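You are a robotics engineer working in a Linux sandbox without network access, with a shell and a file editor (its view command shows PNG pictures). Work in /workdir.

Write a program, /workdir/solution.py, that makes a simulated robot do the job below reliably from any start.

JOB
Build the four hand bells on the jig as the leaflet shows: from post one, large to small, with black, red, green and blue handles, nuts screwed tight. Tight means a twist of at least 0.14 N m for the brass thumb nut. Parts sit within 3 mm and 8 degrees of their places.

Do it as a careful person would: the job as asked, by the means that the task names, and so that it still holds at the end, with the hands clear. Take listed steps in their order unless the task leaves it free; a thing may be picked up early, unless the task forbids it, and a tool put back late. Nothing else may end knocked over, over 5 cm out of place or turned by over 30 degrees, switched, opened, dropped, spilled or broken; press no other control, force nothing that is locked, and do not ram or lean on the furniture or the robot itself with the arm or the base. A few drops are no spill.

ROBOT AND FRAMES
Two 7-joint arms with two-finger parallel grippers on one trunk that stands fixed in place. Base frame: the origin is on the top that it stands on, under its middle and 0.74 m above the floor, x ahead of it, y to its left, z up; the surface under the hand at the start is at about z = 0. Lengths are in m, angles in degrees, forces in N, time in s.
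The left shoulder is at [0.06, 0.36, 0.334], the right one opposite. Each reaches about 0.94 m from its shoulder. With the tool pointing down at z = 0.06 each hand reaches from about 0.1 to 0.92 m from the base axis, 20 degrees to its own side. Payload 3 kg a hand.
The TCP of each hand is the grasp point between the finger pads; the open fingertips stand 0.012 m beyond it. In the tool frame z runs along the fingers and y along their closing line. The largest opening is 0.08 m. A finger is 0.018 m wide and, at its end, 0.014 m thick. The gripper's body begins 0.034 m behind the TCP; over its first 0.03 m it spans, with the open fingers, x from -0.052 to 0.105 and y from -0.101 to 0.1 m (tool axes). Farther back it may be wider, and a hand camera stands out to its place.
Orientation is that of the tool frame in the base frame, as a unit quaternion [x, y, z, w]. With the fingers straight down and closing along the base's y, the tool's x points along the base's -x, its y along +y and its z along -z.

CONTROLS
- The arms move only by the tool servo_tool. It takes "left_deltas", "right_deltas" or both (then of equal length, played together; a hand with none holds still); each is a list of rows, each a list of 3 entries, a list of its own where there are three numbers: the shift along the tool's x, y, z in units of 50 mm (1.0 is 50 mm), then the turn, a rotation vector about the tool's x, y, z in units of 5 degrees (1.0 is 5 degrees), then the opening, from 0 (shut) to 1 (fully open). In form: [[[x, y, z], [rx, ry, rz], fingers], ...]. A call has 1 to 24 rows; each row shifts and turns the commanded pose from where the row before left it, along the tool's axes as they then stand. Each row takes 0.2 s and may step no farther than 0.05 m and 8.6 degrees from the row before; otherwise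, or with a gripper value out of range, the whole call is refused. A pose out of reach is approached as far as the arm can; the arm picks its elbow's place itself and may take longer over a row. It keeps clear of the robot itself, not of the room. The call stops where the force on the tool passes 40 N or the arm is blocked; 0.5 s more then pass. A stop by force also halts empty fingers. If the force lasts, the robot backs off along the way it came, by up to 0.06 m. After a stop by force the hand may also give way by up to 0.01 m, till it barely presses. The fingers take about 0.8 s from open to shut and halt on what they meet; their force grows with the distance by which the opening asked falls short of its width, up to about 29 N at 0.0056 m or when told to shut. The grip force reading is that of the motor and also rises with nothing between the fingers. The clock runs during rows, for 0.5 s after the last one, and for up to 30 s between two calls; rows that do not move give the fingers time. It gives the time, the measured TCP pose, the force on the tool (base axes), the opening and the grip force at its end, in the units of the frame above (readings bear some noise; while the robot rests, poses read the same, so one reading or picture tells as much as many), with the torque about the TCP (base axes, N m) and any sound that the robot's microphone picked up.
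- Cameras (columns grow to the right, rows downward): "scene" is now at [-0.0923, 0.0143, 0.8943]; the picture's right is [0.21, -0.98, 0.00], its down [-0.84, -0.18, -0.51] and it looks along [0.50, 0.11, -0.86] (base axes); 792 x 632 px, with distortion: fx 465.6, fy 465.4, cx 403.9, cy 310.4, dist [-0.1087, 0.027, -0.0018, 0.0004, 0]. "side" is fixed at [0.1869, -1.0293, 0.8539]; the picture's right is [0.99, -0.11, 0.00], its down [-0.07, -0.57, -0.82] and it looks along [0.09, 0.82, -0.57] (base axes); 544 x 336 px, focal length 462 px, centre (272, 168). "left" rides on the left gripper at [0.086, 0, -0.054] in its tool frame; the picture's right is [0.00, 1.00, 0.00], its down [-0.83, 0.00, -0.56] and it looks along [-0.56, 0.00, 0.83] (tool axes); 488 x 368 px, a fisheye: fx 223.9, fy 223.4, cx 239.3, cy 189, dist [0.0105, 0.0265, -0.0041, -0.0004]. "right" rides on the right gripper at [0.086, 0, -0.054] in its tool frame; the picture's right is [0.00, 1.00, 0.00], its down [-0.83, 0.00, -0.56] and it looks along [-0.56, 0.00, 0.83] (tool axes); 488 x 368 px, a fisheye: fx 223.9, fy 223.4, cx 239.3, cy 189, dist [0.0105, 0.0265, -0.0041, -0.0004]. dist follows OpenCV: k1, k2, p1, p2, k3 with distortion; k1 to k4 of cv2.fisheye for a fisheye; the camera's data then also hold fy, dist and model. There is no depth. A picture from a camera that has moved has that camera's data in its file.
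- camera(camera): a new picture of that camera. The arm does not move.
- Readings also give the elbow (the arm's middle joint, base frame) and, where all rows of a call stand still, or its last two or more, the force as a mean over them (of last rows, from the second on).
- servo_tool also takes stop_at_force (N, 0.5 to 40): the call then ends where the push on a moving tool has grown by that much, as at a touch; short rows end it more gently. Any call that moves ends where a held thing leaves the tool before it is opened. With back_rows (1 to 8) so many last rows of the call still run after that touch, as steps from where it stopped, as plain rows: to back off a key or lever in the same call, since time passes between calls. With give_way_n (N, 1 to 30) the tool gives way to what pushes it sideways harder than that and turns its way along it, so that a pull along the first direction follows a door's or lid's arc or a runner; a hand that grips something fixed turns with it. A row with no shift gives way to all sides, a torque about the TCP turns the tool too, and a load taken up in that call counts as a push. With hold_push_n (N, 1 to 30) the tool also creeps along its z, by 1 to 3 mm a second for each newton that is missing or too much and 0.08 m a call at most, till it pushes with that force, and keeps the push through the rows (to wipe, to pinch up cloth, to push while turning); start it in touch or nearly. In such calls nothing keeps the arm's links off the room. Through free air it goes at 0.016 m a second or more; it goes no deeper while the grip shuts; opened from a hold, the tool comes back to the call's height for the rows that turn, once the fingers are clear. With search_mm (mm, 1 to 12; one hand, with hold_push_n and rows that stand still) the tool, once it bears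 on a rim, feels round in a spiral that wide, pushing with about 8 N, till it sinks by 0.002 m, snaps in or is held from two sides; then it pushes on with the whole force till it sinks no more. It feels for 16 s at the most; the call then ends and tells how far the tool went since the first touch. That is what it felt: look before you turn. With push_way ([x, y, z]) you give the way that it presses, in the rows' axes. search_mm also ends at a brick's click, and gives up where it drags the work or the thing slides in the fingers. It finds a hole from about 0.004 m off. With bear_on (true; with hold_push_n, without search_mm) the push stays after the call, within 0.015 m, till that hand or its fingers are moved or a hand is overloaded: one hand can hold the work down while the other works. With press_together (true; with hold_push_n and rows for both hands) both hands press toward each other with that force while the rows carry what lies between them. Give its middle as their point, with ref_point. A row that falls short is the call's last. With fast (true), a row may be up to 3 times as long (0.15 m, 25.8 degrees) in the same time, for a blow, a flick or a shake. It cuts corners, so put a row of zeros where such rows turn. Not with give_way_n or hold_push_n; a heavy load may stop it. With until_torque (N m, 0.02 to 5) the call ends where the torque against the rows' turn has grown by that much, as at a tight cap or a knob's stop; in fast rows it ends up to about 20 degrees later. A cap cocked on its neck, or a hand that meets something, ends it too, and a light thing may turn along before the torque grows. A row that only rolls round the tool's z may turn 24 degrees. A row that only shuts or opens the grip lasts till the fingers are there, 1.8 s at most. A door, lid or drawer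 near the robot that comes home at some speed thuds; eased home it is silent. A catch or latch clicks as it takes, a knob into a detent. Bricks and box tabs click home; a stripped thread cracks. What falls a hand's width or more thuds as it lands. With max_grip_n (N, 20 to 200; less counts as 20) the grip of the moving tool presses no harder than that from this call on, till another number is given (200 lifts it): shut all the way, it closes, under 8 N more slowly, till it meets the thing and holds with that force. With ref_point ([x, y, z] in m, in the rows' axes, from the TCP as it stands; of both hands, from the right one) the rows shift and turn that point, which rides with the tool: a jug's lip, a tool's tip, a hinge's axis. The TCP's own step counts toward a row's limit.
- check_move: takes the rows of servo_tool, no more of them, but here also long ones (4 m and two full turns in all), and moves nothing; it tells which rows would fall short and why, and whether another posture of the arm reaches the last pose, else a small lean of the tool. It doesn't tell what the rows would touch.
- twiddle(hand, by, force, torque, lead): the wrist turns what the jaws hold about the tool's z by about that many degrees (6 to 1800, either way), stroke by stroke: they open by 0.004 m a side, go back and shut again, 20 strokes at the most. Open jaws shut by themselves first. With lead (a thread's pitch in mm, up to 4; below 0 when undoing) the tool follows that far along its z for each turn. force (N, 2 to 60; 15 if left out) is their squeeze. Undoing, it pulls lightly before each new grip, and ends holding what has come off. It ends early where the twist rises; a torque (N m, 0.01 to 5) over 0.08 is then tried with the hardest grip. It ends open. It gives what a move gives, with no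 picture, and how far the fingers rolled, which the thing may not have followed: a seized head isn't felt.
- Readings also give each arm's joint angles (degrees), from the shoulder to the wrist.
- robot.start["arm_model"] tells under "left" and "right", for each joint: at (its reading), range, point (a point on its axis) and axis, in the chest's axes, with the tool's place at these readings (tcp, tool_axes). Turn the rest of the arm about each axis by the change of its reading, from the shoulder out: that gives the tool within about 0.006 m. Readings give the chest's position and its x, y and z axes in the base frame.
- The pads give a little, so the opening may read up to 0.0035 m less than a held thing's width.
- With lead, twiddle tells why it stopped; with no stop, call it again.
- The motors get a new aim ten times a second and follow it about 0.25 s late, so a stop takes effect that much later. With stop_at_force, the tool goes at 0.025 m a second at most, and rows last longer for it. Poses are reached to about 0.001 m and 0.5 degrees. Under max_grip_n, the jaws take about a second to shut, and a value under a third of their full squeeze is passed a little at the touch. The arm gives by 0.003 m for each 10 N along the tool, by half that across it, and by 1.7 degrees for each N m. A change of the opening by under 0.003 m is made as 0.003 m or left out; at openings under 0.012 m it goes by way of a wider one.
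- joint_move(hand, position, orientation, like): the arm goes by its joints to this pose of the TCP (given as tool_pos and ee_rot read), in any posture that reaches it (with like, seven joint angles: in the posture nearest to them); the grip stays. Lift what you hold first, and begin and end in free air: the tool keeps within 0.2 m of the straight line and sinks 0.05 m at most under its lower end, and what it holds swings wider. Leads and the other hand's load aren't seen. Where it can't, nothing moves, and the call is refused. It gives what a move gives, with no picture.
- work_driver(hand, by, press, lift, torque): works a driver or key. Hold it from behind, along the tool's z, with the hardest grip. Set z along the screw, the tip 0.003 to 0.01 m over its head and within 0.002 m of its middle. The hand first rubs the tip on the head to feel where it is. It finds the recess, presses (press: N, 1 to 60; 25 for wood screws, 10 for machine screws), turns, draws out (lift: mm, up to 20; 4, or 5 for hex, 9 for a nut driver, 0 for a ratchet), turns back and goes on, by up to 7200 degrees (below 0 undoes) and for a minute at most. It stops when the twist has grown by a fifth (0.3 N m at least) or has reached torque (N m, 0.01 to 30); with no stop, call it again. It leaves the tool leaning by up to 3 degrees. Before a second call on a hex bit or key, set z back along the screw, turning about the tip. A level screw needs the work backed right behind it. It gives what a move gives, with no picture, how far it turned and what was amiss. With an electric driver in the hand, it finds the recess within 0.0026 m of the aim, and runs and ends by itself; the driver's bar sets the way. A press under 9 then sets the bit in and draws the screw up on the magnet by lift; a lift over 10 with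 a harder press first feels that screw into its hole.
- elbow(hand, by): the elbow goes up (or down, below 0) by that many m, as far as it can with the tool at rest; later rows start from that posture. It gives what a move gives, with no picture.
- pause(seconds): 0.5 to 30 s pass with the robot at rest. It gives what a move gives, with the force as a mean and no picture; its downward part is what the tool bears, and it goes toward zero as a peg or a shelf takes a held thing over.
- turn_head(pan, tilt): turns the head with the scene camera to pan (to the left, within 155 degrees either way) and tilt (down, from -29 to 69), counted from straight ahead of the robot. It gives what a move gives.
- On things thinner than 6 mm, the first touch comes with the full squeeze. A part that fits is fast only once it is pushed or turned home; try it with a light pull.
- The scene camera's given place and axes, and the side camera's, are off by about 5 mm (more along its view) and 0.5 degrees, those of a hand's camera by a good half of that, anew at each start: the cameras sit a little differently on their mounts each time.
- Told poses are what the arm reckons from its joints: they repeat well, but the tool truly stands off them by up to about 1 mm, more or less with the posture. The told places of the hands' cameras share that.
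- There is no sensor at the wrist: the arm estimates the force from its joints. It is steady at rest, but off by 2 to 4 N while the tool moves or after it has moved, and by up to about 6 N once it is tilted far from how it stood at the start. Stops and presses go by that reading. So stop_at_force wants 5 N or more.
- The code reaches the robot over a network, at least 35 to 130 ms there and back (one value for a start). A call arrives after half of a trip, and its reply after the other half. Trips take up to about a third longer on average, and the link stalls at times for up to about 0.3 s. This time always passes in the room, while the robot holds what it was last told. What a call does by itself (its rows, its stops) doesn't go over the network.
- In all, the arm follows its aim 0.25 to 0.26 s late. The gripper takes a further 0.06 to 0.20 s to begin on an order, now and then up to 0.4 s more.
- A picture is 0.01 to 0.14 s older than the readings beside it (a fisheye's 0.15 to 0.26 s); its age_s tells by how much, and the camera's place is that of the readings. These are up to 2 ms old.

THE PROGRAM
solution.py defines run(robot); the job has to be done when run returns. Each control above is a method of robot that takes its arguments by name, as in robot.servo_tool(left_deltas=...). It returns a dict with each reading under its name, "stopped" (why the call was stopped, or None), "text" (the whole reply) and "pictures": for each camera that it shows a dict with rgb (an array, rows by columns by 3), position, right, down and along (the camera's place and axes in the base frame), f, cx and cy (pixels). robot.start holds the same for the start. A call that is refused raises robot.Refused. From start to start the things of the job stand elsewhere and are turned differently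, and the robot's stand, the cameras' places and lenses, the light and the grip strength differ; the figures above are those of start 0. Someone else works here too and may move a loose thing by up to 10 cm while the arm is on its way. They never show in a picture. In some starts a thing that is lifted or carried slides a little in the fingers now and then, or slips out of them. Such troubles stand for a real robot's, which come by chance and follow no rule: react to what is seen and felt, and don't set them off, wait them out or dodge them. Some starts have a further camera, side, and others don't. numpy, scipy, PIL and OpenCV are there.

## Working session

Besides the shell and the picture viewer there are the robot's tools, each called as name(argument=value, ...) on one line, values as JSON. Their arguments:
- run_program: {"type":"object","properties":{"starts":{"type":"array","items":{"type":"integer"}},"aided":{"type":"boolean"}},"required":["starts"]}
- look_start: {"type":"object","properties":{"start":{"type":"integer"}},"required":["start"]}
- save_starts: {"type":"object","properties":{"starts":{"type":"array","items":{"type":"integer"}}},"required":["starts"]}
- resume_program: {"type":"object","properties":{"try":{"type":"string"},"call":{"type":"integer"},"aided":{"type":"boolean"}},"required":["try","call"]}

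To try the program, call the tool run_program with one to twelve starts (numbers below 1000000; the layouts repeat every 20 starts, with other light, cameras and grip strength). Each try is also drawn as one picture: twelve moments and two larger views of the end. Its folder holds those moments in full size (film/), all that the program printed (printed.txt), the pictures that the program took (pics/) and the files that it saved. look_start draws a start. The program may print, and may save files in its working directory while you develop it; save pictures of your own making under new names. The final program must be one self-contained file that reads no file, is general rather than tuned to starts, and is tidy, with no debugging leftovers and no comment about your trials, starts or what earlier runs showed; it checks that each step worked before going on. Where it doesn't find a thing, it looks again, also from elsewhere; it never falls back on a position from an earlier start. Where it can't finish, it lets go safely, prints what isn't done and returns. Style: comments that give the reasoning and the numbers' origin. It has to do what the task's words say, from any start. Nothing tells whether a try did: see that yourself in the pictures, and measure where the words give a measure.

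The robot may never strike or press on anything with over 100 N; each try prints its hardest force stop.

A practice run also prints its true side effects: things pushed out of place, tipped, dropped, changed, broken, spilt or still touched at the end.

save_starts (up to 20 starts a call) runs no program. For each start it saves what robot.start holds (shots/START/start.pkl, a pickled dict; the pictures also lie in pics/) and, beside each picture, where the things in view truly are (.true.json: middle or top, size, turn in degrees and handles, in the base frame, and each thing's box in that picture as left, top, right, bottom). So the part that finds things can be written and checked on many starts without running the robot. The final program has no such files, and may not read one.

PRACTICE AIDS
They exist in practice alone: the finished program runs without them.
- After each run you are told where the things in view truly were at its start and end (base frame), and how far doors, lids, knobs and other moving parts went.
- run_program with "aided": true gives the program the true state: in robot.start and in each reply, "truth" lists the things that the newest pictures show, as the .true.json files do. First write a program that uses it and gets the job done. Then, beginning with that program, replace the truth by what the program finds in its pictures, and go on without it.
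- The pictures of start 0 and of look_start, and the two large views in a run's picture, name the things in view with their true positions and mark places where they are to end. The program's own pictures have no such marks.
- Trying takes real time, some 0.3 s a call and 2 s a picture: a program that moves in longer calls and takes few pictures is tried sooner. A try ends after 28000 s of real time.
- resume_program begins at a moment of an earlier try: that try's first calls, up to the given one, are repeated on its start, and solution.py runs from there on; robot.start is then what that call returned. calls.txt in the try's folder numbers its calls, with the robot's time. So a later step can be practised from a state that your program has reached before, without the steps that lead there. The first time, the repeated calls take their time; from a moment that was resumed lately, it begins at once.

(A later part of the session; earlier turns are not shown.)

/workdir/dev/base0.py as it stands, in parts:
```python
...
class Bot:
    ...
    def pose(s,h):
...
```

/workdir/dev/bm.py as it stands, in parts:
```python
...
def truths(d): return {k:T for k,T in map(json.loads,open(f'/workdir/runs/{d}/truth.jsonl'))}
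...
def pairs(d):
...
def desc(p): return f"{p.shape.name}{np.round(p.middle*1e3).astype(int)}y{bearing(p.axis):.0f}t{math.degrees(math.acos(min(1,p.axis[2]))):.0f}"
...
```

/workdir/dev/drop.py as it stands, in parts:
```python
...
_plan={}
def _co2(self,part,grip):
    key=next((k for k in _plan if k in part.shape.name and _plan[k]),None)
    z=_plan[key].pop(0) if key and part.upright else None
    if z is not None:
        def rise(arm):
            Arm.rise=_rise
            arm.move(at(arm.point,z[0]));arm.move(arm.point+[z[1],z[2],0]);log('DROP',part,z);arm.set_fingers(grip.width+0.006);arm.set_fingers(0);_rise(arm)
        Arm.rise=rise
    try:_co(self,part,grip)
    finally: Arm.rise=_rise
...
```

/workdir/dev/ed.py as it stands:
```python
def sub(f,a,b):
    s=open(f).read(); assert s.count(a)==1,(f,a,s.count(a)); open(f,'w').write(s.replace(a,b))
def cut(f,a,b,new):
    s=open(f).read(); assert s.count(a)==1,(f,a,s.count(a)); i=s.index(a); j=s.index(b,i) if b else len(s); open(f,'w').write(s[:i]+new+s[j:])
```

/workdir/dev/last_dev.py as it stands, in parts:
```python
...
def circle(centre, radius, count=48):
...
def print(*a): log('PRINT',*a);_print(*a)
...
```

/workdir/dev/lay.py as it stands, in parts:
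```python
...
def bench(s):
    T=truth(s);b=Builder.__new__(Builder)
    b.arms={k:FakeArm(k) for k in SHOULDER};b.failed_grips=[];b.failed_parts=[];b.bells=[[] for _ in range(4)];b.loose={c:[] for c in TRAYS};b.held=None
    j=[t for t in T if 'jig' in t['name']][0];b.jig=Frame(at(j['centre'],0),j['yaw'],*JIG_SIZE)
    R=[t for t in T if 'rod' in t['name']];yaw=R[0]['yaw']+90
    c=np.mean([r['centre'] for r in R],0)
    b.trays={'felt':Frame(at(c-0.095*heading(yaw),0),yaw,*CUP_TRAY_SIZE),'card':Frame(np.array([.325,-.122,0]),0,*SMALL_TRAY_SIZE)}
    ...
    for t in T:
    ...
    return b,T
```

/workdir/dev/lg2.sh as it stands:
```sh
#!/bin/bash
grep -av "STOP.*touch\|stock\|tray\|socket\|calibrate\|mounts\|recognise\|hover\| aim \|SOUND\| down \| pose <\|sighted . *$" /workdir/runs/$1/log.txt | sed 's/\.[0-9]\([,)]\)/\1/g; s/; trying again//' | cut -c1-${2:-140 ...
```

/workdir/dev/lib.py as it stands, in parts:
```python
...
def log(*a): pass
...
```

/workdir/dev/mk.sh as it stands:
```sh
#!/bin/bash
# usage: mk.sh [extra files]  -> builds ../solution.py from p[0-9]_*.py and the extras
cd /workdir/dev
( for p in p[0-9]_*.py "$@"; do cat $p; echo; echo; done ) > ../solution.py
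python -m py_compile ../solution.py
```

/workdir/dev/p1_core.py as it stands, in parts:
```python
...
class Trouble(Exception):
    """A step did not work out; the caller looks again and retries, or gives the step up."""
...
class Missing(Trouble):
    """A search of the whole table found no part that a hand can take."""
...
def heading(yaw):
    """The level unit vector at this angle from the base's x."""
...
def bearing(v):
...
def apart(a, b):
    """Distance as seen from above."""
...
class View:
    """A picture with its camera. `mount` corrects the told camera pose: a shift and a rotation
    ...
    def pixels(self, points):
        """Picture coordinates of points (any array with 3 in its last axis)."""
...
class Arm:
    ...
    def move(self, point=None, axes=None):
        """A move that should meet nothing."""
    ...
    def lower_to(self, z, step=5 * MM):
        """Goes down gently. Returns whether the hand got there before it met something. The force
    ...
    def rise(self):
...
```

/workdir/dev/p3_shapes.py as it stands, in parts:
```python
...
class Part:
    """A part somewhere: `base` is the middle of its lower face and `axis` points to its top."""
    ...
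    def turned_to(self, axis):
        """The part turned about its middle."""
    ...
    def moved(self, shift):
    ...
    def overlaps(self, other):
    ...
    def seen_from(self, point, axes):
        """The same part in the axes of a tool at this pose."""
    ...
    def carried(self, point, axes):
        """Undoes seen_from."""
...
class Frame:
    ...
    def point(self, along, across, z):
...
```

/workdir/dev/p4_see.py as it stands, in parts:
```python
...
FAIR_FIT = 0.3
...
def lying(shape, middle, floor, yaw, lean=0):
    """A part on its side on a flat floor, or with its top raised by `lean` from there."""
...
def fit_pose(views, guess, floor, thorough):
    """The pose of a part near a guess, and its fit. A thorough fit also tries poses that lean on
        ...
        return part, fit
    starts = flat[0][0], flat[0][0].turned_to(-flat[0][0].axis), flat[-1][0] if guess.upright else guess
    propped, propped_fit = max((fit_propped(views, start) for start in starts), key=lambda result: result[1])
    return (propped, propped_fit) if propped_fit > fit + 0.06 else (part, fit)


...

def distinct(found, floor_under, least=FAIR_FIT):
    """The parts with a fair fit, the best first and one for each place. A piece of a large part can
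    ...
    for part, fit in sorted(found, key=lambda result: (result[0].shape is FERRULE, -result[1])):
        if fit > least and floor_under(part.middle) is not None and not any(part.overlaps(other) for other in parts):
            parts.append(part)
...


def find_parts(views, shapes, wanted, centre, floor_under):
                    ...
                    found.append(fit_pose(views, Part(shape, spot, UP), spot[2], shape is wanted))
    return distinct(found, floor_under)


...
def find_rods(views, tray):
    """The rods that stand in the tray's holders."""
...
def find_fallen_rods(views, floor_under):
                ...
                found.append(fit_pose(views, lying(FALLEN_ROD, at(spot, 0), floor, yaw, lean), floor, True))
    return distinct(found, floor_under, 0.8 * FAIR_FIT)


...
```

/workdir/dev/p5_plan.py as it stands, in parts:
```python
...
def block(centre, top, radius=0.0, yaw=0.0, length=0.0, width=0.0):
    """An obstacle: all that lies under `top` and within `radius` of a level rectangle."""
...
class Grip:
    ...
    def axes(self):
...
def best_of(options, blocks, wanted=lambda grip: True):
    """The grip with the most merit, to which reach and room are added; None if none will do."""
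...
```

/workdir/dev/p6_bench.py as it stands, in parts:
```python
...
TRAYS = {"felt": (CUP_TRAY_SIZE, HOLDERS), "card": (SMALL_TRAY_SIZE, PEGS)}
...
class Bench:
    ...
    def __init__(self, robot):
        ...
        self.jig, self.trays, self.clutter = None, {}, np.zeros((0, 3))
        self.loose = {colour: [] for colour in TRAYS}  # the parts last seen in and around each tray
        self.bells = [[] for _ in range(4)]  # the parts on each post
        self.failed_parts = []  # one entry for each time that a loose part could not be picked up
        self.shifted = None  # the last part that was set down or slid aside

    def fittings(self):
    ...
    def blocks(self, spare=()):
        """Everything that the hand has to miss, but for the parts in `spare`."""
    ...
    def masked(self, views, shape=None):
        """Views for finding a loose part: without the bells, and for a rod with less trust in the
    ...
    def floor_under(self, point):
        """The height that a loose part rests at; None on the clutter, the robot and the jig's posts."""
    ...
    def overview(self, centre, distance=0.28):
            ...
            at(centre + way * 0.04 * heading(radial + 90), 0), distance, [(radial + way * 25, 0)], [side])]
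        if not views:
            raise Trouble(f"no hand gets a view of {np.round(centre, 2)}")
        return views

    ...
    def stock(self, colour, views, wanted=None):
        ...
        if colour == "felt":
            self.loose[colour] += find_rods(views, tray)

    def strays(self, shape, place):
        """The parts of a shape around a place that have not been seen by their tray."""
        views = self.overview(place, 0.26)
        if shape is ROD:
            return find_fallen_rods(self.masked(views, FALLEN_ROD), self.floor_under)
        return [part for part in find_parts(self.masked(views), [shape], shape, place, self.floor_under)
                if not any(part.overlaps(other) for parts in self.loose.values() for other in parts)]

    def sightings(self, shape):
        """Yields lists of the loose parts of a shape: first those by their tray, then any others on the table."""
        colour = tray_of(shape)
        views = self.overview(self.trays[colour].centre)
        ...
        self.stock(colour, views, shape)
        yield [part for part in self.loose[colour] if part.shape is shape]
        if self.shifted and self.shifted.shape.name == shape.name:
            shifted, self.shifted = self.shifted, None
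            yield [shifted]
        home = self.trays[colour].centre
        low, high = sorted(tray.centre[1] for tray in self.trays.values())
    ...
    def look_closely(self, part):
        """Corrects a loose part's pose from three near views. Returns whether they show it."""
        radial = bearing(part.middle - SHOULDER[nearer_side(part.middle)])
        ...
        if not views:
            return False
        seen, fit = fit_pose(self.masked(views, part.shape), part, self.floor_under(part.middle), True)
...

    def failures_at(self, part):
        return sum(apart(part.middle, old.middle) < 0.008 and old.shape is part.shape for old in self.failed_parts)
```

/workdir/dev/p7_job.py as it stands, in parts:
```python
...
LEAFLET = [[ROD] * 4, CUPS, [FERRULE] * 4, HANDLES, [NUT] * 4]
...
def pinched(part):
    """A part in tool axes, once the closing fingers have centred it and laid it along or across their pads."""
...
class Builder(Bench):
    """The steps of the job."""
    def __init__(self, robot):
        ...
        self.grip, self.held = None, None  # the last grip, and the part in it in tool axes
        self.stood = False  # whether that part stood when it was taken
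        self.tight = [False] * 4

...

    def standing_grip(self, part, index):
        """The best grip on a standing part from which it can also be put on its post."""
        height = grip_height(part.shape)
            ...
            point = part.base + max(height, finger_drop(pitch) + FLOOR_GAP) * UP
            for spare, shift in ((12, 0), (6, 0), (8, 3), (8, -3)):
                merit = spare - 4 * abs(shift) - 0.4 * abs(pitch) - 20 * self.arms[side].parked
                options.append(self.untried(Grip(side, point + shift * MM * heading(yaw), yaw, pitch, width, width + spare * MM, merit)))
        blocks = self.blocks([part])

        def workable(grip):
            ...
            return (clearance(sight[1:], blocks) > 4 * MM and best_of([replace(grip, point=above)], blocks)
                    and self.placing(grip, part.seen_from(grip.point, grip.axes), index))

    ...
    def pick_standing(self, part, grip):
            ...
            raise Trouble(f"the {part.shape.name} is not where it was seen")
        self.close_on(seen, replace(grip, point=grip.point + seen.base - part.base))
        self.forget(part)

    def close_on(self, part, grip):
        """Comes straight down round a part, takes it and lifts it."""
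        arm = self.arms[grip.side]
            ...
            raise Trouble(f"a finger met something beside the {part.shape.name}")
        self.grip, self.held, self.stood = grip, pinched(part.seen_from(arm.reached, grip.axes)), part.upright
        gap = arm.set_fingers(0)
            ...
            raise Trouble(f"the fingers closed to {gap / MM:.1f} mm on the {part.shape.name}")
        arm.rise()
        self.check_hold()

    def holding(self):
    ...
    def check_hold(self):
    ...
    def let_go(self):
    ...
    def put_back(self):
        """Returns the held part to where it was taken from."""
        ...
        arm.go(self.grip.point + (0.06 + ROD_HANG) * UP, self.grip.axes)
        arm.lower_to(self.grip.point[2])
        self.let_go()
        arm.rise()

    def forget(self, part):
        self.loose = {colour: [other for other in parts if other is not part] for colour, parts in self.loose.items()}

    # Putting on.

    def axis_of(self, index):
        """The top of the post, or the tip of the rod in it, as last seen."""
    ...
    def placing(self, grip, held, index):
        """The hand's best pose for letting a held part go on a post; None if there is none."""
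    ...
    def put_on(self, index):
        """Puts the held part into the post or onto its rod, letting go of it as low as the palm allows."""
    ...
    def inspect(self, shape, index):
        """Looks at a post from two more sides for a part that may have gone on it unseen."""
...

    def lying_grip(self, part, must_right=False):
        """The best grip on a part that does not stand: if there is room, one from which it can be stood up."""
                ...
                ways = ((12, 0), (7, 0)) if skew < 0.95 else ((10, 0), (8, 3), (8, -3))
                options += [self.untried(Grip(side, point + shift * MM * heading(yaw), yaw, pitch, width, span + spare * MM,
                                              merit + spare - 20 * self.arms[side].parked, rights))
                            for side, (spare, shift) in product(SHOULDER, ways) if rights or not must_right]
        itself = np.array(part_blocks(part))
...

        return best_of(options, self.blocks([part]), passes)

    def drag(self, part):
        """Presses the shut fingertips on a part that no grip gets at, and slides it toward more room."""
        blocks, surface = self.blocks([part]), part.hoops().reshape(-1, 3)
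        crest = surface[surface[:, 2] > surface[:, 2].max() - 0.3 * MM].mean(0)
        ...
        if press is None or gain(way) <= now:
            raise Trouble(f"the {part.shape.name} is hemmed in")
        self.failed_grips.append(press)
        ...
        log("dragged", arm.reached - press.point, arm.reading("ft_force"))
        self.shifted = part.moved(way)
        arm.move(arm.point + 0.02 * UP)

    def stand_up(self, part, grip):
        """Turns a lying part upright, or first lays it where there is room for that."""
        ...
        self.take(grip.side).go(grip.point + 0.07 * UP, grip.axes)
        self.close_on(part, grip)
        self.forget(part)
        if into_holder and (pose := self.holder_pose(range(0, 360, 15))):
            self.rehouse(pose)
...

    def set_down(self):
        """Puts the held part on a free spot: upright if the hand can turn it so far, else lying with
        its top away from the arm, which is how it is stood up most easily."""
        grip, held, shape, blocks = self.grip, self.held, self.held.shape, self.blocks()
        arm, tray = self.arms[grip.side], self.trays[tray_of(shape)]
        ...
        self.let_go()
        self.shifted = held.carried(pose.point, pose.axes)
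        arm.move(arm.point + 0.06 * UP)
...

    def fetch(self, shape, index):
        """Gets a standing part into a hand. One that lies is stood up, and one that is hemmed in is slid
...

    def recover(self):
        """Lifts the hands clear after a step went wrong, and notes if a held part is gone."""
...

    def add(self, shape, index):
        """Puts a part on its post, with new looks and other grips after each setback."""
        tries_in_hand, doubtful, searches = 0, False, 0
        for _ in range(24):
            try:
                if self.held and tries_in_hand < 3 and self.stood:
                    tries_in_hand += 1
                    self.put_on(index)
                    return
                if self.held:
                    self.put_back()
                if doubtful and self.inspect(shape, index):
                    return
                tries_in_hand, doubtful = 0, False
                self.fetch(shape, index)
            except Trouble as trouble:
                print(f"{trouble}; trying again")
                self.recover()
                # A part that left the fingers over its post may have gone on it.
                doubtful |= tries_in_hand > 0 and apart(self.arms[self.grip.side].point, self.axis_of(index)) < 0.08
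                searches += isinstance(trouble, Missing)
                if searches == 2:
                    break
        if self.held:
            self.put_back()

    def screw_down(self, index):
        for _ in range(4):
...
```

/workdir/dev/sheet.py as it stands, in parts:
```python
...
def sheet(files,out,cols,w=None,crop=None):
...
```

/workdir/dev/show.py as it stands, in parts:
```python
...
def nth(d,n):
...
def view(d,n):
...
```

```bash
cd /workdir/dev; python - <<'E'
from ed import *
f='p6_bench.py'
sub(f,'''        self.shifted = None  # the last part that was set down or slid aside
''','')
sub(f,'''        self.loose = {colour: [] for colour in TRAYS}  # the parts last seen in and around each tray
''','''        # The parts last seen in and around each tray, and those that were found or put elsewhere.
        self.loose = {place: [] for place in (*TRAYS, "astray")}
''')
sub(f,'''            self.loose[colour] += find_rods(views, tray)
''','''            self.loose[colour] += find_rods(views, tray)
        self.loose["astray"] = [part for part in self.loose["astray"] if part.shape is FALLEN_ROD or (
            apart(part.middle, tray.centre) > 0.15 and not any(map(part.overlaps, self.loose[colour])))]

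    def forget(self, part):
        """Strikes a part off the lists, under whichever sighting of it."""
        self.loose = {place: [other for other in parts if not (other.shape is part.shape and other.overlaps(part))]
                      for place, parts in self.loose.items()}

    def note(self, part):
        self.forget(part)
        self.loose["astray"].append(part)
''')
sub(f,'''        yield [part for part in self.loose[colour] if part.shape is shape]
        if self.shifted and self.shifted.shape.name == shape.name:
            shifted, self.shifted = self.shifted, None
            yield [shifted]
''','''        yield [part for part in self.loose[colour] if part.shape is shape]
        yield [part for part in self.loose["astray"] if part.shape.name == shape.name]
''')
cut(f,'        if not views:\n            return False','    def failures_at','''        seen, fit = fit_pose(self.masked(views, part.shape), part, self.floor_under(part.middle), True) if views else (part, 0)
        log("closely", len(views), part, seen, fit)
        self.forget(part)
        if fit < least_fit(part.shape) or self.floor_under(seen.middle) is None:
            return None
        self.note(seen)
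        return seen

''')
sub(f,'"""Corrects a loose part\'s pose from three near views. Returns whether they show it."""','"""A loose part as three near views show it, or None if they do not."""')
f='p4_see.py'
sub(f,'def distinct(found, floor_under, least=FAIR_FIT):','''def least_fit(shape):
    """A true part's fit is above this, and a false one's below. Thin steel shows least."""
    return 0.8 * FAIR_FIT if shape is FALLEN_ROD else FAIR_FIT


def distinct(found, floor_under):''')
sub(f,'if fit > least and','if fit > least_fit(part.shape) and')
sub(f,'distinct(found, floor_under, 0.8 * FAIR_FIT)','distinct(found, floor_under)')
sub(f,'''    starts = flat[0][0], flat[0][0].turned_to(-flat[0][0].axis), flat[-1][0] if guess.upright else guess
''','''    yaw = bearing(flat[0][0].axis)
    starts = [flat[-1][0] if guess.upright else guess,
              *(lying(guess.shape, flat[0][0].middle, floor, yaw + turn, lean) for turn, lean in ((0, 0), (0, 22), (180, 0)))]
''')
f='p7_job.py'
cut(f,'    def forget(','    # Putting on.','')
sub(f,'self.shifted = held.carried(pose.point, pose.axes)','self.note(held.carried(pose.point, pose.axes))')
sub(f,'''        self.shifted = part.moved(way)
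''','''        self.forget(part)
        self.note(part.moved(way))
''')
sub(f,'''    def standing_grip(self, part, index):
        """The best grip on a standing part from which it can also be put on its post."""''','''    def standing_grip(self, part, index=None, spare=()):
        """The best grip on a standing part; with a post's index, one from which it can be put on that post."""''')
sub(f,'''            for spare, shift in ((12, 0), (6, 0), (8, 3), (8, -3)):
                merit = spare - 4''','''            for play, shift in ((12, 0), (6, 0), (8, 3), (8, -3)):
                merit = play - 4''')
sub(f,'width, width + spare * MM, merit)))\n        blocks = self.blocks([part])','width, width + play * MM, merit)))\n        blocks = self.blocks([part, *spare])')
sub(f,'and self.placing(grip, part.seen_from(grip.point, grip.axes), index))','and (index is None or self.placing(grip, part.seen_from(grip.point, grip.axes), index)))')
sub(f,'def lying_grip(self, part, must_right=False):','def lying_grip(self, part, spare=(), must_right=False):')
sub(f,'''span + spare * MM,
                                              merit + spare - 20 * self.arms[side].parked, rights))
                            for side, (spare, shift)''','''span + play * MM,
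                                              merit + play - 20 * self.arms[side].parked, rights))
                            for side, (play, shift)''')
sub(f,'return best_of(options, self.blocks([part]), passes)','return best_of(options, self.blocks([part, *spare]), passes)')
sub(f,'''    def set_down(self):''','''    def set_down(self, keep_free=()):''')
sub(f,'self.grip, self.held, self.held.shape, self.blocks()','self.grip, self.held, self.held.shape, np.vstack([self.blocks(), *keep_free])')
cut(f,'    def fetch(','    def recover','''    def grip_on(self, part, index, spare=()):
        return self.standing_grip(part, index, spare) if part.upright else self.lying_grip(part, spare)

    def take_up(self, part, grip):
        """Picks a standing part up, or stands a lying one up. A failure counts against part and grip."""
        self.failed_parts.append(part)
        self.failed_grips.append(grip)
        (self.pick_standing if part.upright else self.stand_up)(part, grip)
        self.failed_parts.remove(part)
        self.failed_grips.remove(grip)

    def make_room(self, part, index):
        """Moves a cup or handle away that keeps the hand from a part. Returns whether there was one."""
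        near = sorted((other for parts in self.loose.values() for other in parts if other is not part and other.upright
                       and other.shape in CUPS + HANDLES and apart(other.middle, part.middle) < 0.16),
                      key=lambda other: apart(other.middle, part.middle))
        if not near or not self.grip_on(part, index, near):
            return False
        for other in sorted(near, key=lambda other: not self.grip_on(part, index, [other])):
            if grip := self.standing_grip(other):
                log("make_room", other, grip)
                self.take_up(other, grip)
                self.stood = False
                self.set_down([block(part.middle, 0.03, 0.11)])
                return True
        return False

    def fetch(self, shape, index):
        """Gets a standing part into a hand. One that lies is stood up, and one that is hemmed in is
        given room; it then has to be fetched anew."""
        for count, parts in enumerate(self.sightings(shape)):
            hemmed_in = []
            log("sighted", count, *parts)
            for part in sorted(parts, key=lambda part: (self.failures_at(part), not part.upright)):
                if self.failures_at(part) >= 5:
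                    continue
                plain = part.shape is ROD or (count == 0 and part.upright and not self.failures_at(part))
                seen = part if plain else self.look_closely(part)
                if seen is None:
                    self.failed_parts += [part] * 3
                    continue
                grip = self.grip_on(seen, index)
                log("chosen", seen, grip)
                if grip:
                    return self.take_up(seen, grip)
                hemmed_in.append(seen)
            for part in hemmed_in:
                self.failed_parts.append(part)
                if self.make_room(part, index) or (part.shape is not ROD and self.drag(part)):
                    return
        raise Missing(f"no {shape.name} is to be seen within reach")

''')
sub(f,'''slides it toward more room."""''','''slides it toward more room.
        Returns whether they can get there."""''')
sub(f,'''            raise Trouble(f"the {part.shape.name} is hemmed in")''','''            return False''')
sub(f,'''        arm.move(arm.point + 0.02 * UP)
''','''        arm.move(arm.point + 0.02 * UP)
        return True
''')
sub(f,'''        self.stood = False  # whether that part stood when it was taken''','''        self.for_post = False  # whether that part is on its way to a post''')
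sub(f,'self.grip, self.held, self.stood = grip, pinched(part.seen_from(arm.reached, grip.axes)), part.upright','self.grip, self.held = grip, pinched(part.seen_from(arm.reached, grip.axes))')
sub(f,'''        self.for_post = False  # whether that part is on its way to a post
''','')
sub(f,'                self.stood = False\n','')
cut(f,'    def add(','    def screw_down','''    def add(self, shape, index):
        """Puts a part on its post, with new looks and other grips after each setback."""
        tries_left, doubtful, searches = 0, False, 0
        for _ in range(24):
            try:
                if self.held and tries_left:
                    tries_left -= 1
                    return self.put_on(index)
                if self.held:
                    self.put_back()
                if doubtful and self.inspect(shape, index):
                    return
                tries_left, doubtful = 0, False
                self.fetch(shape, index)
                tries_left = 3
            except Trouble as trouble:
                print(f"{trouble}; trying again")
                self.recover()
                # A part that left the fingers over its post may have gone on it.
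                doubtful |= any(apart(arm.point, self.axis_of(index)) < 0.08 for arm in self.arms.values())
                searches += isinstance(trouble, Missing)
                if searches == 2:
                    break
        if self.held:
            self.put_back()

''')
sub(f,'''        self.close_on(part, grip)
        self.forget(part)
''','''        self.close_on(part, grip)
''')
sub(f,'''seen.base - part.base))
        self.forget(part)
''','''seen.base - part.base))
''')
sub(f,'''        arm.rise()
        self.check_hold()
''','''        self.forget(part)
        arm.rise()
        self.check_hold()
''')
E
sed -i "s/b.loose={c:\[\] for c in TRAYS}/b.loose={c:[] for c in (*TRAYS,'astray')}/" lay.py
cat > t3.py <<'E'
from bm import *
d='027_start0'
b,P=pairs(d);b.bells=[[] for _ in range(4)]
for n,base,yaw,t in ((36,(409,307,12),179,96),(78,(390,343,16),-171,94),(33,(383,474,25),2,56),(30,(344,513,16),-10,96)):
    vs=b.masked([view(d,k) for k in (n-2,n-1,n)],FALLEN_ROD);g=Part(FALLEN_ROD,np.array(base)*MM,heading(yaw)*math.sin(math.radians(t))+UP*math.cos(math.radians(t)))
    t0=time.process_time();p,f=fit_pose(vs,g,b.floor_under(g.middle),True);print(desc(p),round(f,2),round(time.process_time()-t0))
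E
python t3.py
```

```text
rod[365 317  17]y167t77 0.32 3
rod[349 342  20]y177t73 0.28 4
rod[421 475  50]y0t58 0.35 5
rod[387 505  13]y-10t96 0.48 4
```

```bash
cd /workdir/dev; python - <<'E'
from ed import *
sub('p7_job.py','''        arm.lower_to(self.grip.point[2])
        self.let_go()
''','''        arm.lower_to(self.grip.point[2])
        self.note(self.held.carried(self.grip.point, self.grip.axes))
        self.let_go()
''')
sub('drop.py','if key and part.upright else None','if key and part.upright else None')
E
cat > x.py <<'E'
import random
_run2=run
def run(robot):
    random.seed(int(sum(robot.start['left_tool_pos'])*1e4))
    _plan.update({'rod':[(0.27,random.uniform(-.08,0),random.uniform(-.1,0.02)),None,None,(0.27,random.uniform(-.05,0),random.uniform(-.25,-.1))]})
    _run2(robot)
del LEAFLET[1:]
Builder.screw_down=lambda *a:None
E
./mk.sh dbg.py drop.py x.py
```

```text
(no output)
```

run_program(starts=[0], aided=true)

```text
start 0: the program ran to its end; ended at 5332 s after 2239 calls; force stops 3, the hardest at 76 N; side effects: none; picture: runs/028_start0/film.png
truly, at the start (base frame, m): hand bell jig middle [0.295, 0.19, 0.035], turned -90.0 degrees; clapper rod middle [0.43, 0.57, 0.078], turned -90.0 degrees; bell cup middle [0.35, 0.447, 0.031], turned 90.0 degrees; copper ferrule middle [0.301, -0.051, 0.011], turned -50.0 degrees; black bell handle middle [0.232, -0.25, 0.026], turned 118.0 degrees; clapper rod middle [0.43, 0.52, 0.078], turned -90.0 degrees; bell cup middle [0.28, 0.526, 0.029], turned 17.0 degrees; copper ferrule middle [0.355, -0.078, 0.011], turned -146.0 degrees; red bell handle middle [0.41, -0.063, 0.032], turned -92.0 degrees; clapper rod middle [0.43, 0.47, 0.078], turned -90.0 degrees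; bell cup middle [0.35, 0.543, 0.027], turned 90.0 degrees; copper ferrule middle [0.305, -0.131, 0.011], turned -7.0 degrees; green bell handle middle [0.369, -0.211, 0.032], turned 7.0 degrees; clapper rod middle [0.43, 0.42, 0.078], turned -90.0 degrees; bell cup middle [0.235, 0.421, 0.025], turned 58.0 degrees; copper ferrule middle [0.204, -0.189, 0.005], turned -171.0 degrees
truly, at the end (base frame, m): hand bell jig middle [0.295, 0.19, 0.035], turned -90.0 degrees; clapper rod middle [0.323, 0.37, 0.007], turned -82.0 degrees; bell cup middle [0.35, 0.447, 0.031], turned 90.0 degrees; copper ferrule middle [0.301, -0.051, 0.011], turned -50.0 degrees; black bell handle middle [0.232, -0.25, 0.026], turned 118.0 degrees; clapper rod middle [0.295, 0.229, 0.102], turned 0.0 degrees; bell cup middle [0.28, 0.526, 0.029], turned 17.0 degrees; copper ferrule middle [0.355, -0.078, 0.011], turned -146.0 degrees; red bell handle middle [0.41, -0.063, 0.032], turned -92.0 degrees; clapper rod middle [0.295, 0.307, 0.102], turned 0.0 degrees; bell cup middle [0.35, 0.543, 0.027], turned 90.0 degrees; copper ferrule middle [0.305, -0.131, 0.011], turned -7.0 degrees; green bell handle middle [0.369, -0.211, 0.032], turned 7.0 degrees; clapper rod middle [0.295, 0.151, 0.102], turned -90.0 degrees; bell cup middle [0.235, 0.421, 0.025], turned 58.0 degrees; copper ferrule middle [0.204, -0.189, 0.005], turned -171.0 degrees
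the rod slipped out of the fingers; trying again
the rod slipped out of the fingers; trying again
there is no room to put the rod down; trying again
there is no room to put the rod down; trying again
there is no room to put the rod down; trying again
there is no room to put the rod down; trying again
there is no room to put the rod down; trying again
the left arm was stopped: stopped in row 3 (left hand): the force on the tool passed its limit at 40 N (the readings are from after the stop); the commanded pose is now the measured one
the fingers closed to 0.0 mm on the rod; trying again
the left arm fell short of [ 0.217 -0.227  0.099]; trying again
the fingers closed to 0.0 mm on the rod; trying again
the left arm fell short of [ 0.217 -0.227  0.099]; trying again
the fingers closed to 0.0 mm on the rod; trying again
the left arm was stopped: stopped in row 3 (left hand): the force on the tool passed its limit at 76 N (the readings are from after the stop); the commanded pose is now the measured one
the left arm fell short of [ 0.22  -0.23   0.089]; trying again
the rod does not go home; trying again
the rod does not go home; trying again
the rod does not go in place; trying again
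the left arm was stopped: stopped in row 3 (left hand): the force on the tool passed its limit at 69 N (the readings are from after the stop); the commanded pose is now the measured one
no rod is to be seen within reach; trying again
the fingers closed to 0.0 mm on the rod; trying again
the left arm fell short of [ 0.214 -0.224  0.097]; trying again
the left arm fell short of [ 0.222 -0.229  0.09 ]; trying again
no rod is to be seen within reach; trying again
Not done: the nut of bell 1 is not tight; the nut of bell 2 is not tight; the nut of bell 3 is not tight; bell 4 lacks: rod
```

```bash
cd /workdir/dev; ./lg2.sh 028_start0 | grep -v "gap rod@([0-9,]*) \|chosen rod@([0-9,]*) \|sighted 0" | head -70
```

```text
c59 p11 jig (294,190,0) -90.2000
c86 p14 DROP rod@(429,419,46) (0.27, -0.025497584070383723, -0.09507248938480882)
c88 p14 PRINT the rod slipped out of the fingers
c113 p18 peck 0 (0,0,-7) 0.0047
c144 p23 peck 0 (-0,0,-7) 0.0047
c169 p27 DROP rod@(428,569,46) (0.27, -0.045785310247721756, -0.2006857003013446)
c171 p27 PRINT the rod slipped out of the fingers
c187 p31 sighted 2 rod@(367,370,12)ax-178/96 rod@(417,298,3)ax163/75
c207 p34 closely 3 rod@(367,370,12)ax-178/96 rod@(367,371,12)ax-178/96 0.3714
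c207 p34 chosen rod@(367,371,12)ax-178/96 None
c219 p37 closely 3 rod@(417,298,3)ax163/75 rod@(415,302,6)ax164/77 0.3580
c219 p37 chosen rod@(415,302,6)ax164/77 <r (372,314,16) y179 p0 o17 m90>
c227 p37 gap rod@(415,302,6)ax164/77 0.0034 <r (372,314,16) y179 p0 o17 m90>
c228 p37 set_down None None
c228 p37 PRINT there is no room to put the rod down
c248 p39 sighted 1 rod@(367,371,12)ax-178/96 rod@(416,314,5)ax179/77
c268 p42 closely 3 rod@(367,371,12)ax-178/96 rod@(367,371,12)ax-178/96 0.3601
c268 p42 chosen rod@(367,371,12)ax-178/96 None
c280 p45 closely 3 rod@(416,314,5)ax179/77 rod@(417,314,8)ax179/79 0.3904
c280 p45 chosen rod@(417,314,8)ax179/79 <r (353,315,21) y179 p-12 o12 m51>
c288 p45 gap rod@(417,314,8)ax179/79 0.0034 <r (353,315,21) y179 p-12 o12 m51>
c289 p45 set_down None None
c289 p45 PRINT there is no room to put the rod down
c308 p47 sighted 1 rod@(367,371,12)ax-178/96 rod@(417,314,9)ax179/79
c328 p50 closely 3 rod@(367,371,12)ax-178/96 rod@(367,371,12)ax-178/96 0.3731
c328 p50 chosen rod@(367,371,12)ax-178/96 None
c356 p53 closely 3 rod@(417,314,9)ax179/79 rod@(416,319,5)ax-179/77 0.3722
c356 p53 chosen rod@(416,319,5)ax-179/77 <r (372,318,16) y-179 p0 o12 m27>
c364 p53 gap rod@(416,319,5)ax-179/77 0.0034 <r (372,318,16) y-179 p0 o12 m27>
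c365 p53 set_down None None
c365 p53 PRINT there is no room to put the rod down
c385 p55 sighted 1 rod@(367,371,12)ax-178/96 rod@(416,319,5)ax-179/77
c405 p58 closely 3 rod@(367,371,12)ax-178/96 rod@(367,371,12)ax-178/96 0.3537
c405 p58 chosen rod@(367,371,12)ax-178/96 None
c433 p61 closely 3 rod@(416,319,5)ax-179/77 rod@(417,316,7)ax-178/77 0.3646
c433 p61 chosen rod@(417,316,7)ax-178/77 <r (354,313,22) y-178 p-12 o12 m-3>
c441 p61 gap rod@(417,316,7)ax-178/77 0.0034 <r (354,313,22) y-178 p-12 o12 m-3>
c442 p61 set_down None None
c442 p61 PRINT there is no room to put the rod down
c462 p63 sighted 1 rod@(367,371,12)ax-178/96 rod@(417,316,7)ax-178/77
c482 p66 closely 3 rod@(367,371,12)ax-178/96 rod@(367,371,12)ax-178/96 0.3808
c482 p66 chosen rod@(367,371,12)ax-178/96 None
c511 p69 closely 3 rod@(417,316,7)ax-178/77 rod@(416,317,8)ax-178/80 0.3705
c511 p69 chosen rod@(416,317,8)ax-178/80 <r (372,315,16) y-178 p0 o12 m-26>
c519 p69 gap rod@(416,317,8)ax-178/80 0.0034 <r (372,315,16) y-178 p0 o12 m-26>
c520 p69 set_down None None
c520 p69 PRINT there is no room to put the rod down
c540 p71 sighted 1 rod@(367,371,12)ax-178/96 rod@(416,317,8)ax-178/80
c560 p74 closely 3 rod@(367,371,12)ax-178/96 rod@(367,371,12)ax-178/96 0.3598
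c560 p74 chosen rod@(367,371,12)ax-178/96 None
c560 p74 drag rod@(367,371,12)ax-178/96 (19,-5,0) 0.0049 None
c576 p76 sighted 2 rod@(368,370,12)ax-178/96 rod@(417,314,5)ax179/77
c596 p79 closely 3 rod@(368,370,12)ax-178/96 rod@(367,371,12)ax-178/96 0.3810
c596 p79 chosen rod@(367,371,12)ax-178/96 None
c596 p79 drag rod@(367,371,12)ax-178/96 (19,-5,0) 0.0050 None
c612 p81 sighted 3 rod@(368,369,12)ax-178/96 rod@(355,381,27)ax167/70
c633 p84 closely 3 rod@(355,381,27)ax167/70 rod@(367,371,10)ax-178/96 0.4297
c633 p84 chosen rod@(367,371,10)ax-178/96 None
c661 p87 closely 3 rod@(368,369,12)ax-178/96 rod@(367,371,12)ax-178/96 0.3671
c661 p87 chosen rod@(367,371,12)ax-178/96 None
c661 p87 drag rod@(367,371,10)ax-178/96 (19,-5,0) 0.0020 None
c661 p87 drag rod@(367,371,12)ax-178/96 (19,-5,0) 0.0056 None
c677 p89 sighted 4 rod@(415,314,6)ax-180/81 rod@(368,370,12)ax-178/96 rod@(410,311,3)ax125/43
c691 p92 closely 3 rod@(410,311,3)ax125/43 rod@(413,314,2)ax149/42 0.1896
c711 p95 closely 3 rod@(368,370,12)ax-178/96 rod@(367,371,12)ax-178/96 0.3695
c711 p95 chosen rod@(367,371,12)ax-178/96 None
c711 p95 drag rod@(367,371,12)ax-178/96 (19,-5,0) 0.0054 None
c737 p99 sighted 6 rod@(368,369,12)ax-179/96 rod@(417,318,3)ax-178/74
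c756 p103 sighted 8 rod@(418,318,10)ax-178/96
c773 p106 STOP servo_tool stopped in row 3 (left hand): the force on the tool passed its limit a
```

```bash
cd /workdir/dev; ./lg2.sh 028_start0 150 | awk 'NR>88' | grep -av "sighted\|closely\|chosen.*None\|drag.*None" | head -75
```

```text
c827 p112 PRINT the fingers closed to 0.0 mm on the rod
c850 p117 chosen rod@(235,-255,32)ax122/27 <l (217,-226,98) y467 p-22 o14 m246>
c856 p118 holders (1,0,0) -0.2000 0.8502
c865 p118 PRINT the left arm fell short of [ 0.217 -0.227  0.099]
c889 p123 chosen rod@(235,-255,32)ax122/27 <l (219,-230,90) y137 p-22 o14 m213>
c895 p124 holders (1,1,0) -0.2000 0.8480
c905 p124 gap rod@(235,-255,32)ax122/27 0.0000 <l (219,-230,90) y137 p-22 o14 m213>
c906 p124 PRINT the fingers closed to 0.0 mm on the rod
c929 p129 chosen rod@(235,-255,32)ax122/27 <l (217,-226,98) y467 p-22 o14 m186>
c935 p130 holders (0,0,0) 0.0000 0.8532
c944 p130 PRINT the left arm fell short of [ 0.217 -0.227  0.099]
c968 p135 chosen rod@(235,-254,32)ax127/27 <l (218,-231,90) y142 p-22 o14 m156>
c974 p136 holders (0,0,0) 0.0000 0.8551
c984 p136 gap rod@(235,-254,32)ax127/27 0.0000 <l (218,-231,90) y142 p-22 o14 m156>
c985 p136 PRINT the fingers closed to 0.0 mm on the rod
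c1087 p158 STOP servo_tool stopped in row 3 (left hand): the force on the tool passed its limit a
c1087 p158 PRINT the left arm was stopped: stopped in row 3 (left hand): the force on the tool passed its limit at 76 N (the readings are from after t
c1124 p163 chosen rod@(233,-254,30)ax118/26 <l (220,-229,89) y463 p-22 o14 m138>
c1130 p164 holders (1,0,0) -0.2000 0.8572
c1138 p164 PRINT the left arm fell short of [ 0.22  -0.23   0.089]
c1214 p178 chosen rod@(416,319,8)ax-178/79 <l (352,317,21) y-178 p-12 o12 m-88>
c1222 p178 gap rod@(416,319,8)ax-178/79 0.0034 <l (352,317,21) y-178 p-12 o12 m-88>
c1223 p178 set_down <l (349,686,13) y40 p5 o12 m160> rod@(300,645,21)ax40/96
c1250 p183 chosen rod@(321,629,12)ax62/96 <l (345,674,16) y62 p35 o12 m301>
c1255 p184 holders (0,1,0) -0.4000 0.8497
c1263 p184 gap rod@(321,629,12)ax62/96 0.0038 <l (345,674,16) y62 p35 o12 m301>
c1267 p185 shank <l (437,424,83) y210 p-61 o12 m94> (-2,-2,0) 33 0.4162
c1274 p185 peck 0 (-0,-0,-7) 0.0038
c1285 p187 chosen rod@(430,570,46) <l (430,570,105) y30 p0 o12 m117>
c1294 p188 gap rod@(430,570,46) 0.0047 <l (430,570,105) y30 p0 o12 m117>
c1302 p189 peck 0 (-0,-1,-4) 0.0047
c1303 p189 PRINT the rod does not go home
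c1311 p190 peck 0 (0,-0,-4) 0.0047
c1315 p190 peck 1 (1,-1,-4) 0.0047
c1316 p190 PRINT the rod does not go home
c1323 p191 peck 0 (-0,-1,-4) 0.0047
c1327 p191 peck 1 (-1,-0,-3) 0.0047
c1330 p191 peck 2 (1,0,-1) 0.0047
c1334 p191 peck 3 (0,-1,-3) 0.0047
c1337 p191 peck 4 (0,1,-0) 0.0046
c1341 p191 peck 5 (1,-1,-1) 0.0046
c1344 p191 peck 6 (-0,0,-2) 0.0046
c1347 p191 peck 7 (-3,-2,-2) 0.0046
c1351 p191 peck 8 (4,1,21) 0.0042
c1354 p191 peck 9 (-1,-3,-2) 0.0046
c1358 p191 peck 10 (1,3,-0) 0.0044
c1361 p191 peck 11 (3,-1,-0) 0.0046
c1365 p191 peck 12 (-3,0,-0) 0.0042
c1366 p191 PRINT the rod does not go in place
c1406 p195 chosen rod@(430,570,46) <l (430,570,105) y30 p0 o12 m117>
c1415 p196 gap rod@(430,570,46) 0.0047 <l (430,570,105) y30 p0 o12 m117>
c1424 p197 peck 0 (-0,-0,-8) 0.0047
c1516 p217 STOP servo_tool stopped in row 3 (left hand): the force on the tool passed its limit a
c1516 p217 PRINT the left arm was stopped: stopped in row 3 (left hand): the force on the tool passed its limit at 69 N (the readings are from after t
c1560 p225 PRINT no rod is to be seen within reach
c1718 p253 chosen rod@(234,-255,32)ax124/28 <l (217,-229,89) y139 p-22 o14 m93>
c1724 p254 holders (0,0,0) -0.2000 0.8513
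c1734 p254 gap rod@(234,-255,32)ax124/28 0.0000 <l (217,-229,89) y139 p-22 o14 m93>
c1735 p254 PRINT the fingers closed to 0.0 mm on the rod
c1860 p279 chosen rod@(234,-255,32)ax123/30 <l (214,-223,97) y468 p-22 o14 m66>
c1866 p280 holders (0,0,0) 0.0000 0.8467
c1875 p280 PRINT the left arm fell short of [ 0.214 -0.224  0.097]
c2029 p308 chosen rod@(233,-255,31)ax114/26 <l (221,-229,90) y459 p-22 o14 m23>
c2035 p309 holders (0,0,0) 0.2000 0.8512
c2043 p309 PRINT the left arm fell short of [ 0.222 -0.229  0.09 ]
c2194 p336 REFUSED joint_move (222,-268,270) it found no way there; nothing moved
c2233 p343 PRINT no rod is to be seen within reach
c2238 p343 PRINT Not done: the nut of bell 1 is not tight; the nut of bell 2 is not tight; the nut of bell 3 is not tight; bell 4 lacks: rod
c2238 p343 cpu 1981.3774
```

```bash
cd /workdir/dev; L=../runs/028_start0/log.txt; grep -a -B4 -A2 "passed its limit a" $L | grep -av PRINT | cut -c1-190; grep -a "^c130[0-9] \|^c129[0-9] \|^c14[12][0-9] " $L | grep -av "STOP\|socket" | cut -c1-150
python - <<'E'
from bm import *
d='028_start0';TT=truths(d)
for n in (180,181,185,186,188,189,190,192,196): print(n,[(t['centre'],t['yaw'],t['tilt']) for t in TT.get(n,[]) if 'rod' in t['name'] and (t['centre'][1]>.34 or abs(t['centre'][2]-.102)>.003)])
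for n in (106,107,158,159,217,218):
    v=view(d,n);print(n,nth(d,n)[-9:],v.eye*1e3,v.axes[2])
ims=[bgr(view(d,n).rgb) for n in (106,158,185,189,191,197)]
sheet(ims,'a.png',3,420)
E
```

```text
c737 p99 sighted 6 rod@(368.3,369.9,12.1)ax-179/96 rod@(417.6,318.2,3.7)ax-178/74
c747 p101 sighted 7
c756 p103 sighted 8 rod@(418.0,318.5,10.6)ax-178/96
c765 p105 sighted 9
c773 p106 STOP servo_tool stopped in row 3 (left hand): the force on the tool passed its limit a
c789 p108 sighted 10 rod@(231.7,-257.5,33.6)ax93/31
c810 p111 closely 3 rod@(231.7,-257.5,33.6)ax93/31 rod@(235.1,-255.5,32.0)ax122/27 0.2975
--
c1051 p151 sighted 6 rod@(369.2,370.4,9.8)ax-177/88 rod@(417.2,317.3,4.2)ax-178/73
c1061 p153 sighted 7
c1070 p155 sighted 8 rod@(418.0,318.6,12.1)ax-178/96
c1079 p157 sighted 9
c1087 p158 STOP servo_tool stopped in row 3 (left hand): the force on the tool passed its limit a
c1103 p160 sighted 10 rod@(230.8,-258.9,34.3)ax91/34
c1124 p163 closely 3 rod@(230.8,-258.9,34.3)ax91/34 rod@(233.3,-254.9,30.9)ax118/26 0.2964
--
c1480 p210 sighted 6 rod@(368.3,369.8,12.1)ax-179/96
c1490 p212 sighted 7
c1499 p214 sighted 8
c1508 p216 sighted 9
c1516 p217 STOP servo_tool stopped in row 3 (left hand): the force on the tool passed its limit a
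c1532 p219 sighted 10 rod@(231.5,-258.8,34.7)ax93/35
c1541 p221 sighted 11
c1294 p188 gap rod@(430.0,570.2,46.0) 0.0047 <l (430.0,570.2,105.0) y30 p0 o12 m117>
c1295 p188 pose <l (294.1,151.3,128.2) y210 p0 o12 m84>
c1299 p189 aim 2 (294.4,151.5,70.0) (1.2,0.6,0.0) 0.6204
c1302 p189 peck 0 (-0.3,-1.1,-4.2) 0.0047
c1303 p189 down (0.9,-0.3,8.7)
c1303 p189 PRINT the rod does not go home; trying again
c1304 p189 pose <l (294.5,151.2,128.2) y-60 p0 o12 m84>
c1307 p190 aim 2 (294.4,151.5,70.0) (-0.9,0.2,0.0) 0.7410
c1410 p196 recognise rod@(430.7,570.5,46.0) rod@(430.6,570.8,46.0) 0.4815
c1415 p196 gap rod@(430.6,570.8,46.0) 0.0047 <l (430.6,570.8,105.0) y30 p0 o12 m117>
c1416 p196 pose <l (294.4,151.4,128.2) y120 p0 o12 m23>
c1420 p197 aim 2 (294.4,151.5,70.0) (1.5,-1.4,0.0) 0.8100
c1424 p197 peck 0 (-0.3,-0.6,-8.2) 0.0047
c1425 p197 down (1.4,-1.9,0.3)
c1429 p198 recognise rod@(294.4,151.5,70.0) rod@(295.7,150.7,70.0) 0.5875
180 [([0.323, 0.37, 0.007], -82.0, 96), ([0.343, 0.669, 0.007], -29.0, 96)]
181 [([0.323, 0.37, 0.007], -82.0, 96), ([0.343, 0.669, 0.007], -29.0, 96)]
185 [([0.323, 0.37, 0.007], -82.0, 96), ([0.43, 0.42, 0.194], 131.0, 0)]
186 [([0.323, 0.37, 0.007], -82.0, 96), ([0.43, 0.57, 0.078], -175.0, 0)]
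188 [([0.323, 0.37, 0.007], -82.0, 96), ([0.43, 0.57, 0.078], -175.0, 0)]
189 [([0.323, 0.37, 0.007], -82.0, 96), ([0.275, 0.141, 0.152], 6.0, 0)]
190 [([0.323, 0.37, 0.007], -82.0, 96), ([0.305, 0.132, 0.152], 97.0, 0)]
192 [([0.323, 0.37, 0.007], -82.0, 96), ([0.43, 0.571, 0.078], 179.0, 0)]
196 [([0.323, 0.37, 0.007], -82.0, 96), ([0.43, 0.571, 0.078], 179.0, 0)]
106 _left.png [437.7   53.16 253.18] [ 0.06 -0.11 -0.99]
107 right.png [ 273.48 -142.26  265.3 ] [ 0.11  0.06 -0.99]
158 _left.png [437.59  54.07 253.39] [ 0.06 -0.11 -0.99]
159 right.png [ 273.27 -141.56  264.8 ] [ 0.11  0.06 -0.99]
217 _left.png [437.67  53.84 253.57] [ 0.06 -0.11 -0.99]
218 right.png [ 273.28 -141.86  264.9 ] [ 0.11  0.06 -0.99]
```

View /workdir/dev/a.png

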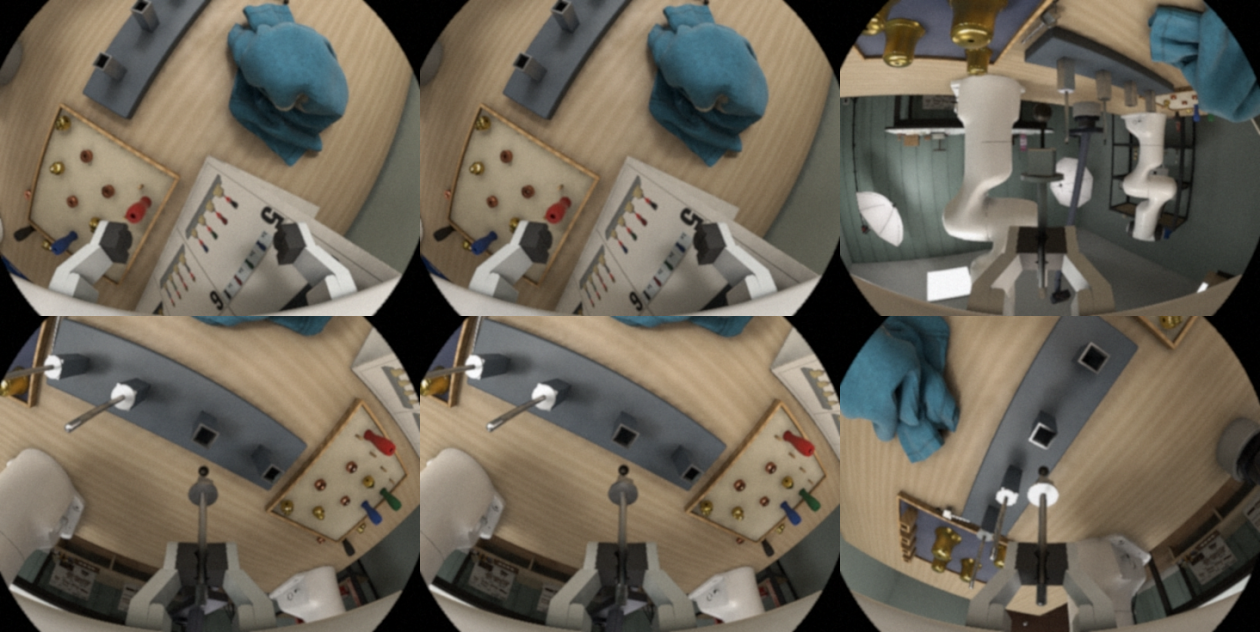

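```bash
cd /workdir/dev; python - <<'E'
from bm import *
d='028_start0';b,P=pairs(d)
S=View(pic('/workdir/start0/pics/000_side.png'));H=View(pic('/workdir/start0/pics/000_scene.png'))
ims=[]
for v,box in ((S,(290,40,520,250)),(H,(380,0,680,275))):
    k=2.4 if v is S else 1.833
    im=cv2.resize(bgr(v.rgb),None,fx=k,fy=k,interpolation=cv2.INTER_CUBIC)
    for c in b.clutter:
        u=(v.pixels(c)*k).astype(int);cv2.circle(im,tuple(u),1,(0,0,255),-1)
    x0,y0,x1,y1=(np.array(box)*k).astype(int);ims.append(cv2.resize(im[y0:y1,x0:x1],(552,504)))
cv2.imwrite('a.png',np.hstack(ims))
C=b.clutter;print(C[abs(C[:,1]+.1)<.011]*1e3, C[C[:,0]>.6][:,1].min(),C[C[:,0]>.62][:,1].max())
E
```

```text
[[ 540. -110.   30.]
 [ 560. -110.   55.]
 [ 580. -110.   80.]
 [ 600. -110.  105.]
 [ 620. -110.  130.]
 [ 640. -110.  155.]
 [ 660. -110.  180.]
 [ 680. -110.  205.]
 [ 700. -110.  230.]
 [ 720. -110.  230.]
 [ 740. -110.  230.]
 [ 760. -110.  230.]
 [ 480.  -90.   30.]
 [ 500.  -90.   55.]
 [ 520.  -90.   80.]
 [ 540.  -90.   95.]
 [ 560.  -90.  120.]
 [ 580.  -90.  145.]
 [ 600.  -90.  170.]
 [ 620.  -90.  195.]
 [ 640.  -90.  220.]
 [ 660.  -90.  230.]
 [ 680.  -90.  230.]
 [ 700.  -90.  230.]
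 [ 720.  -90.  230.]
 [ 740.  -90.  230.]
 [ 760.  -90.  230.]] -0.61 0.9500000000000001
```

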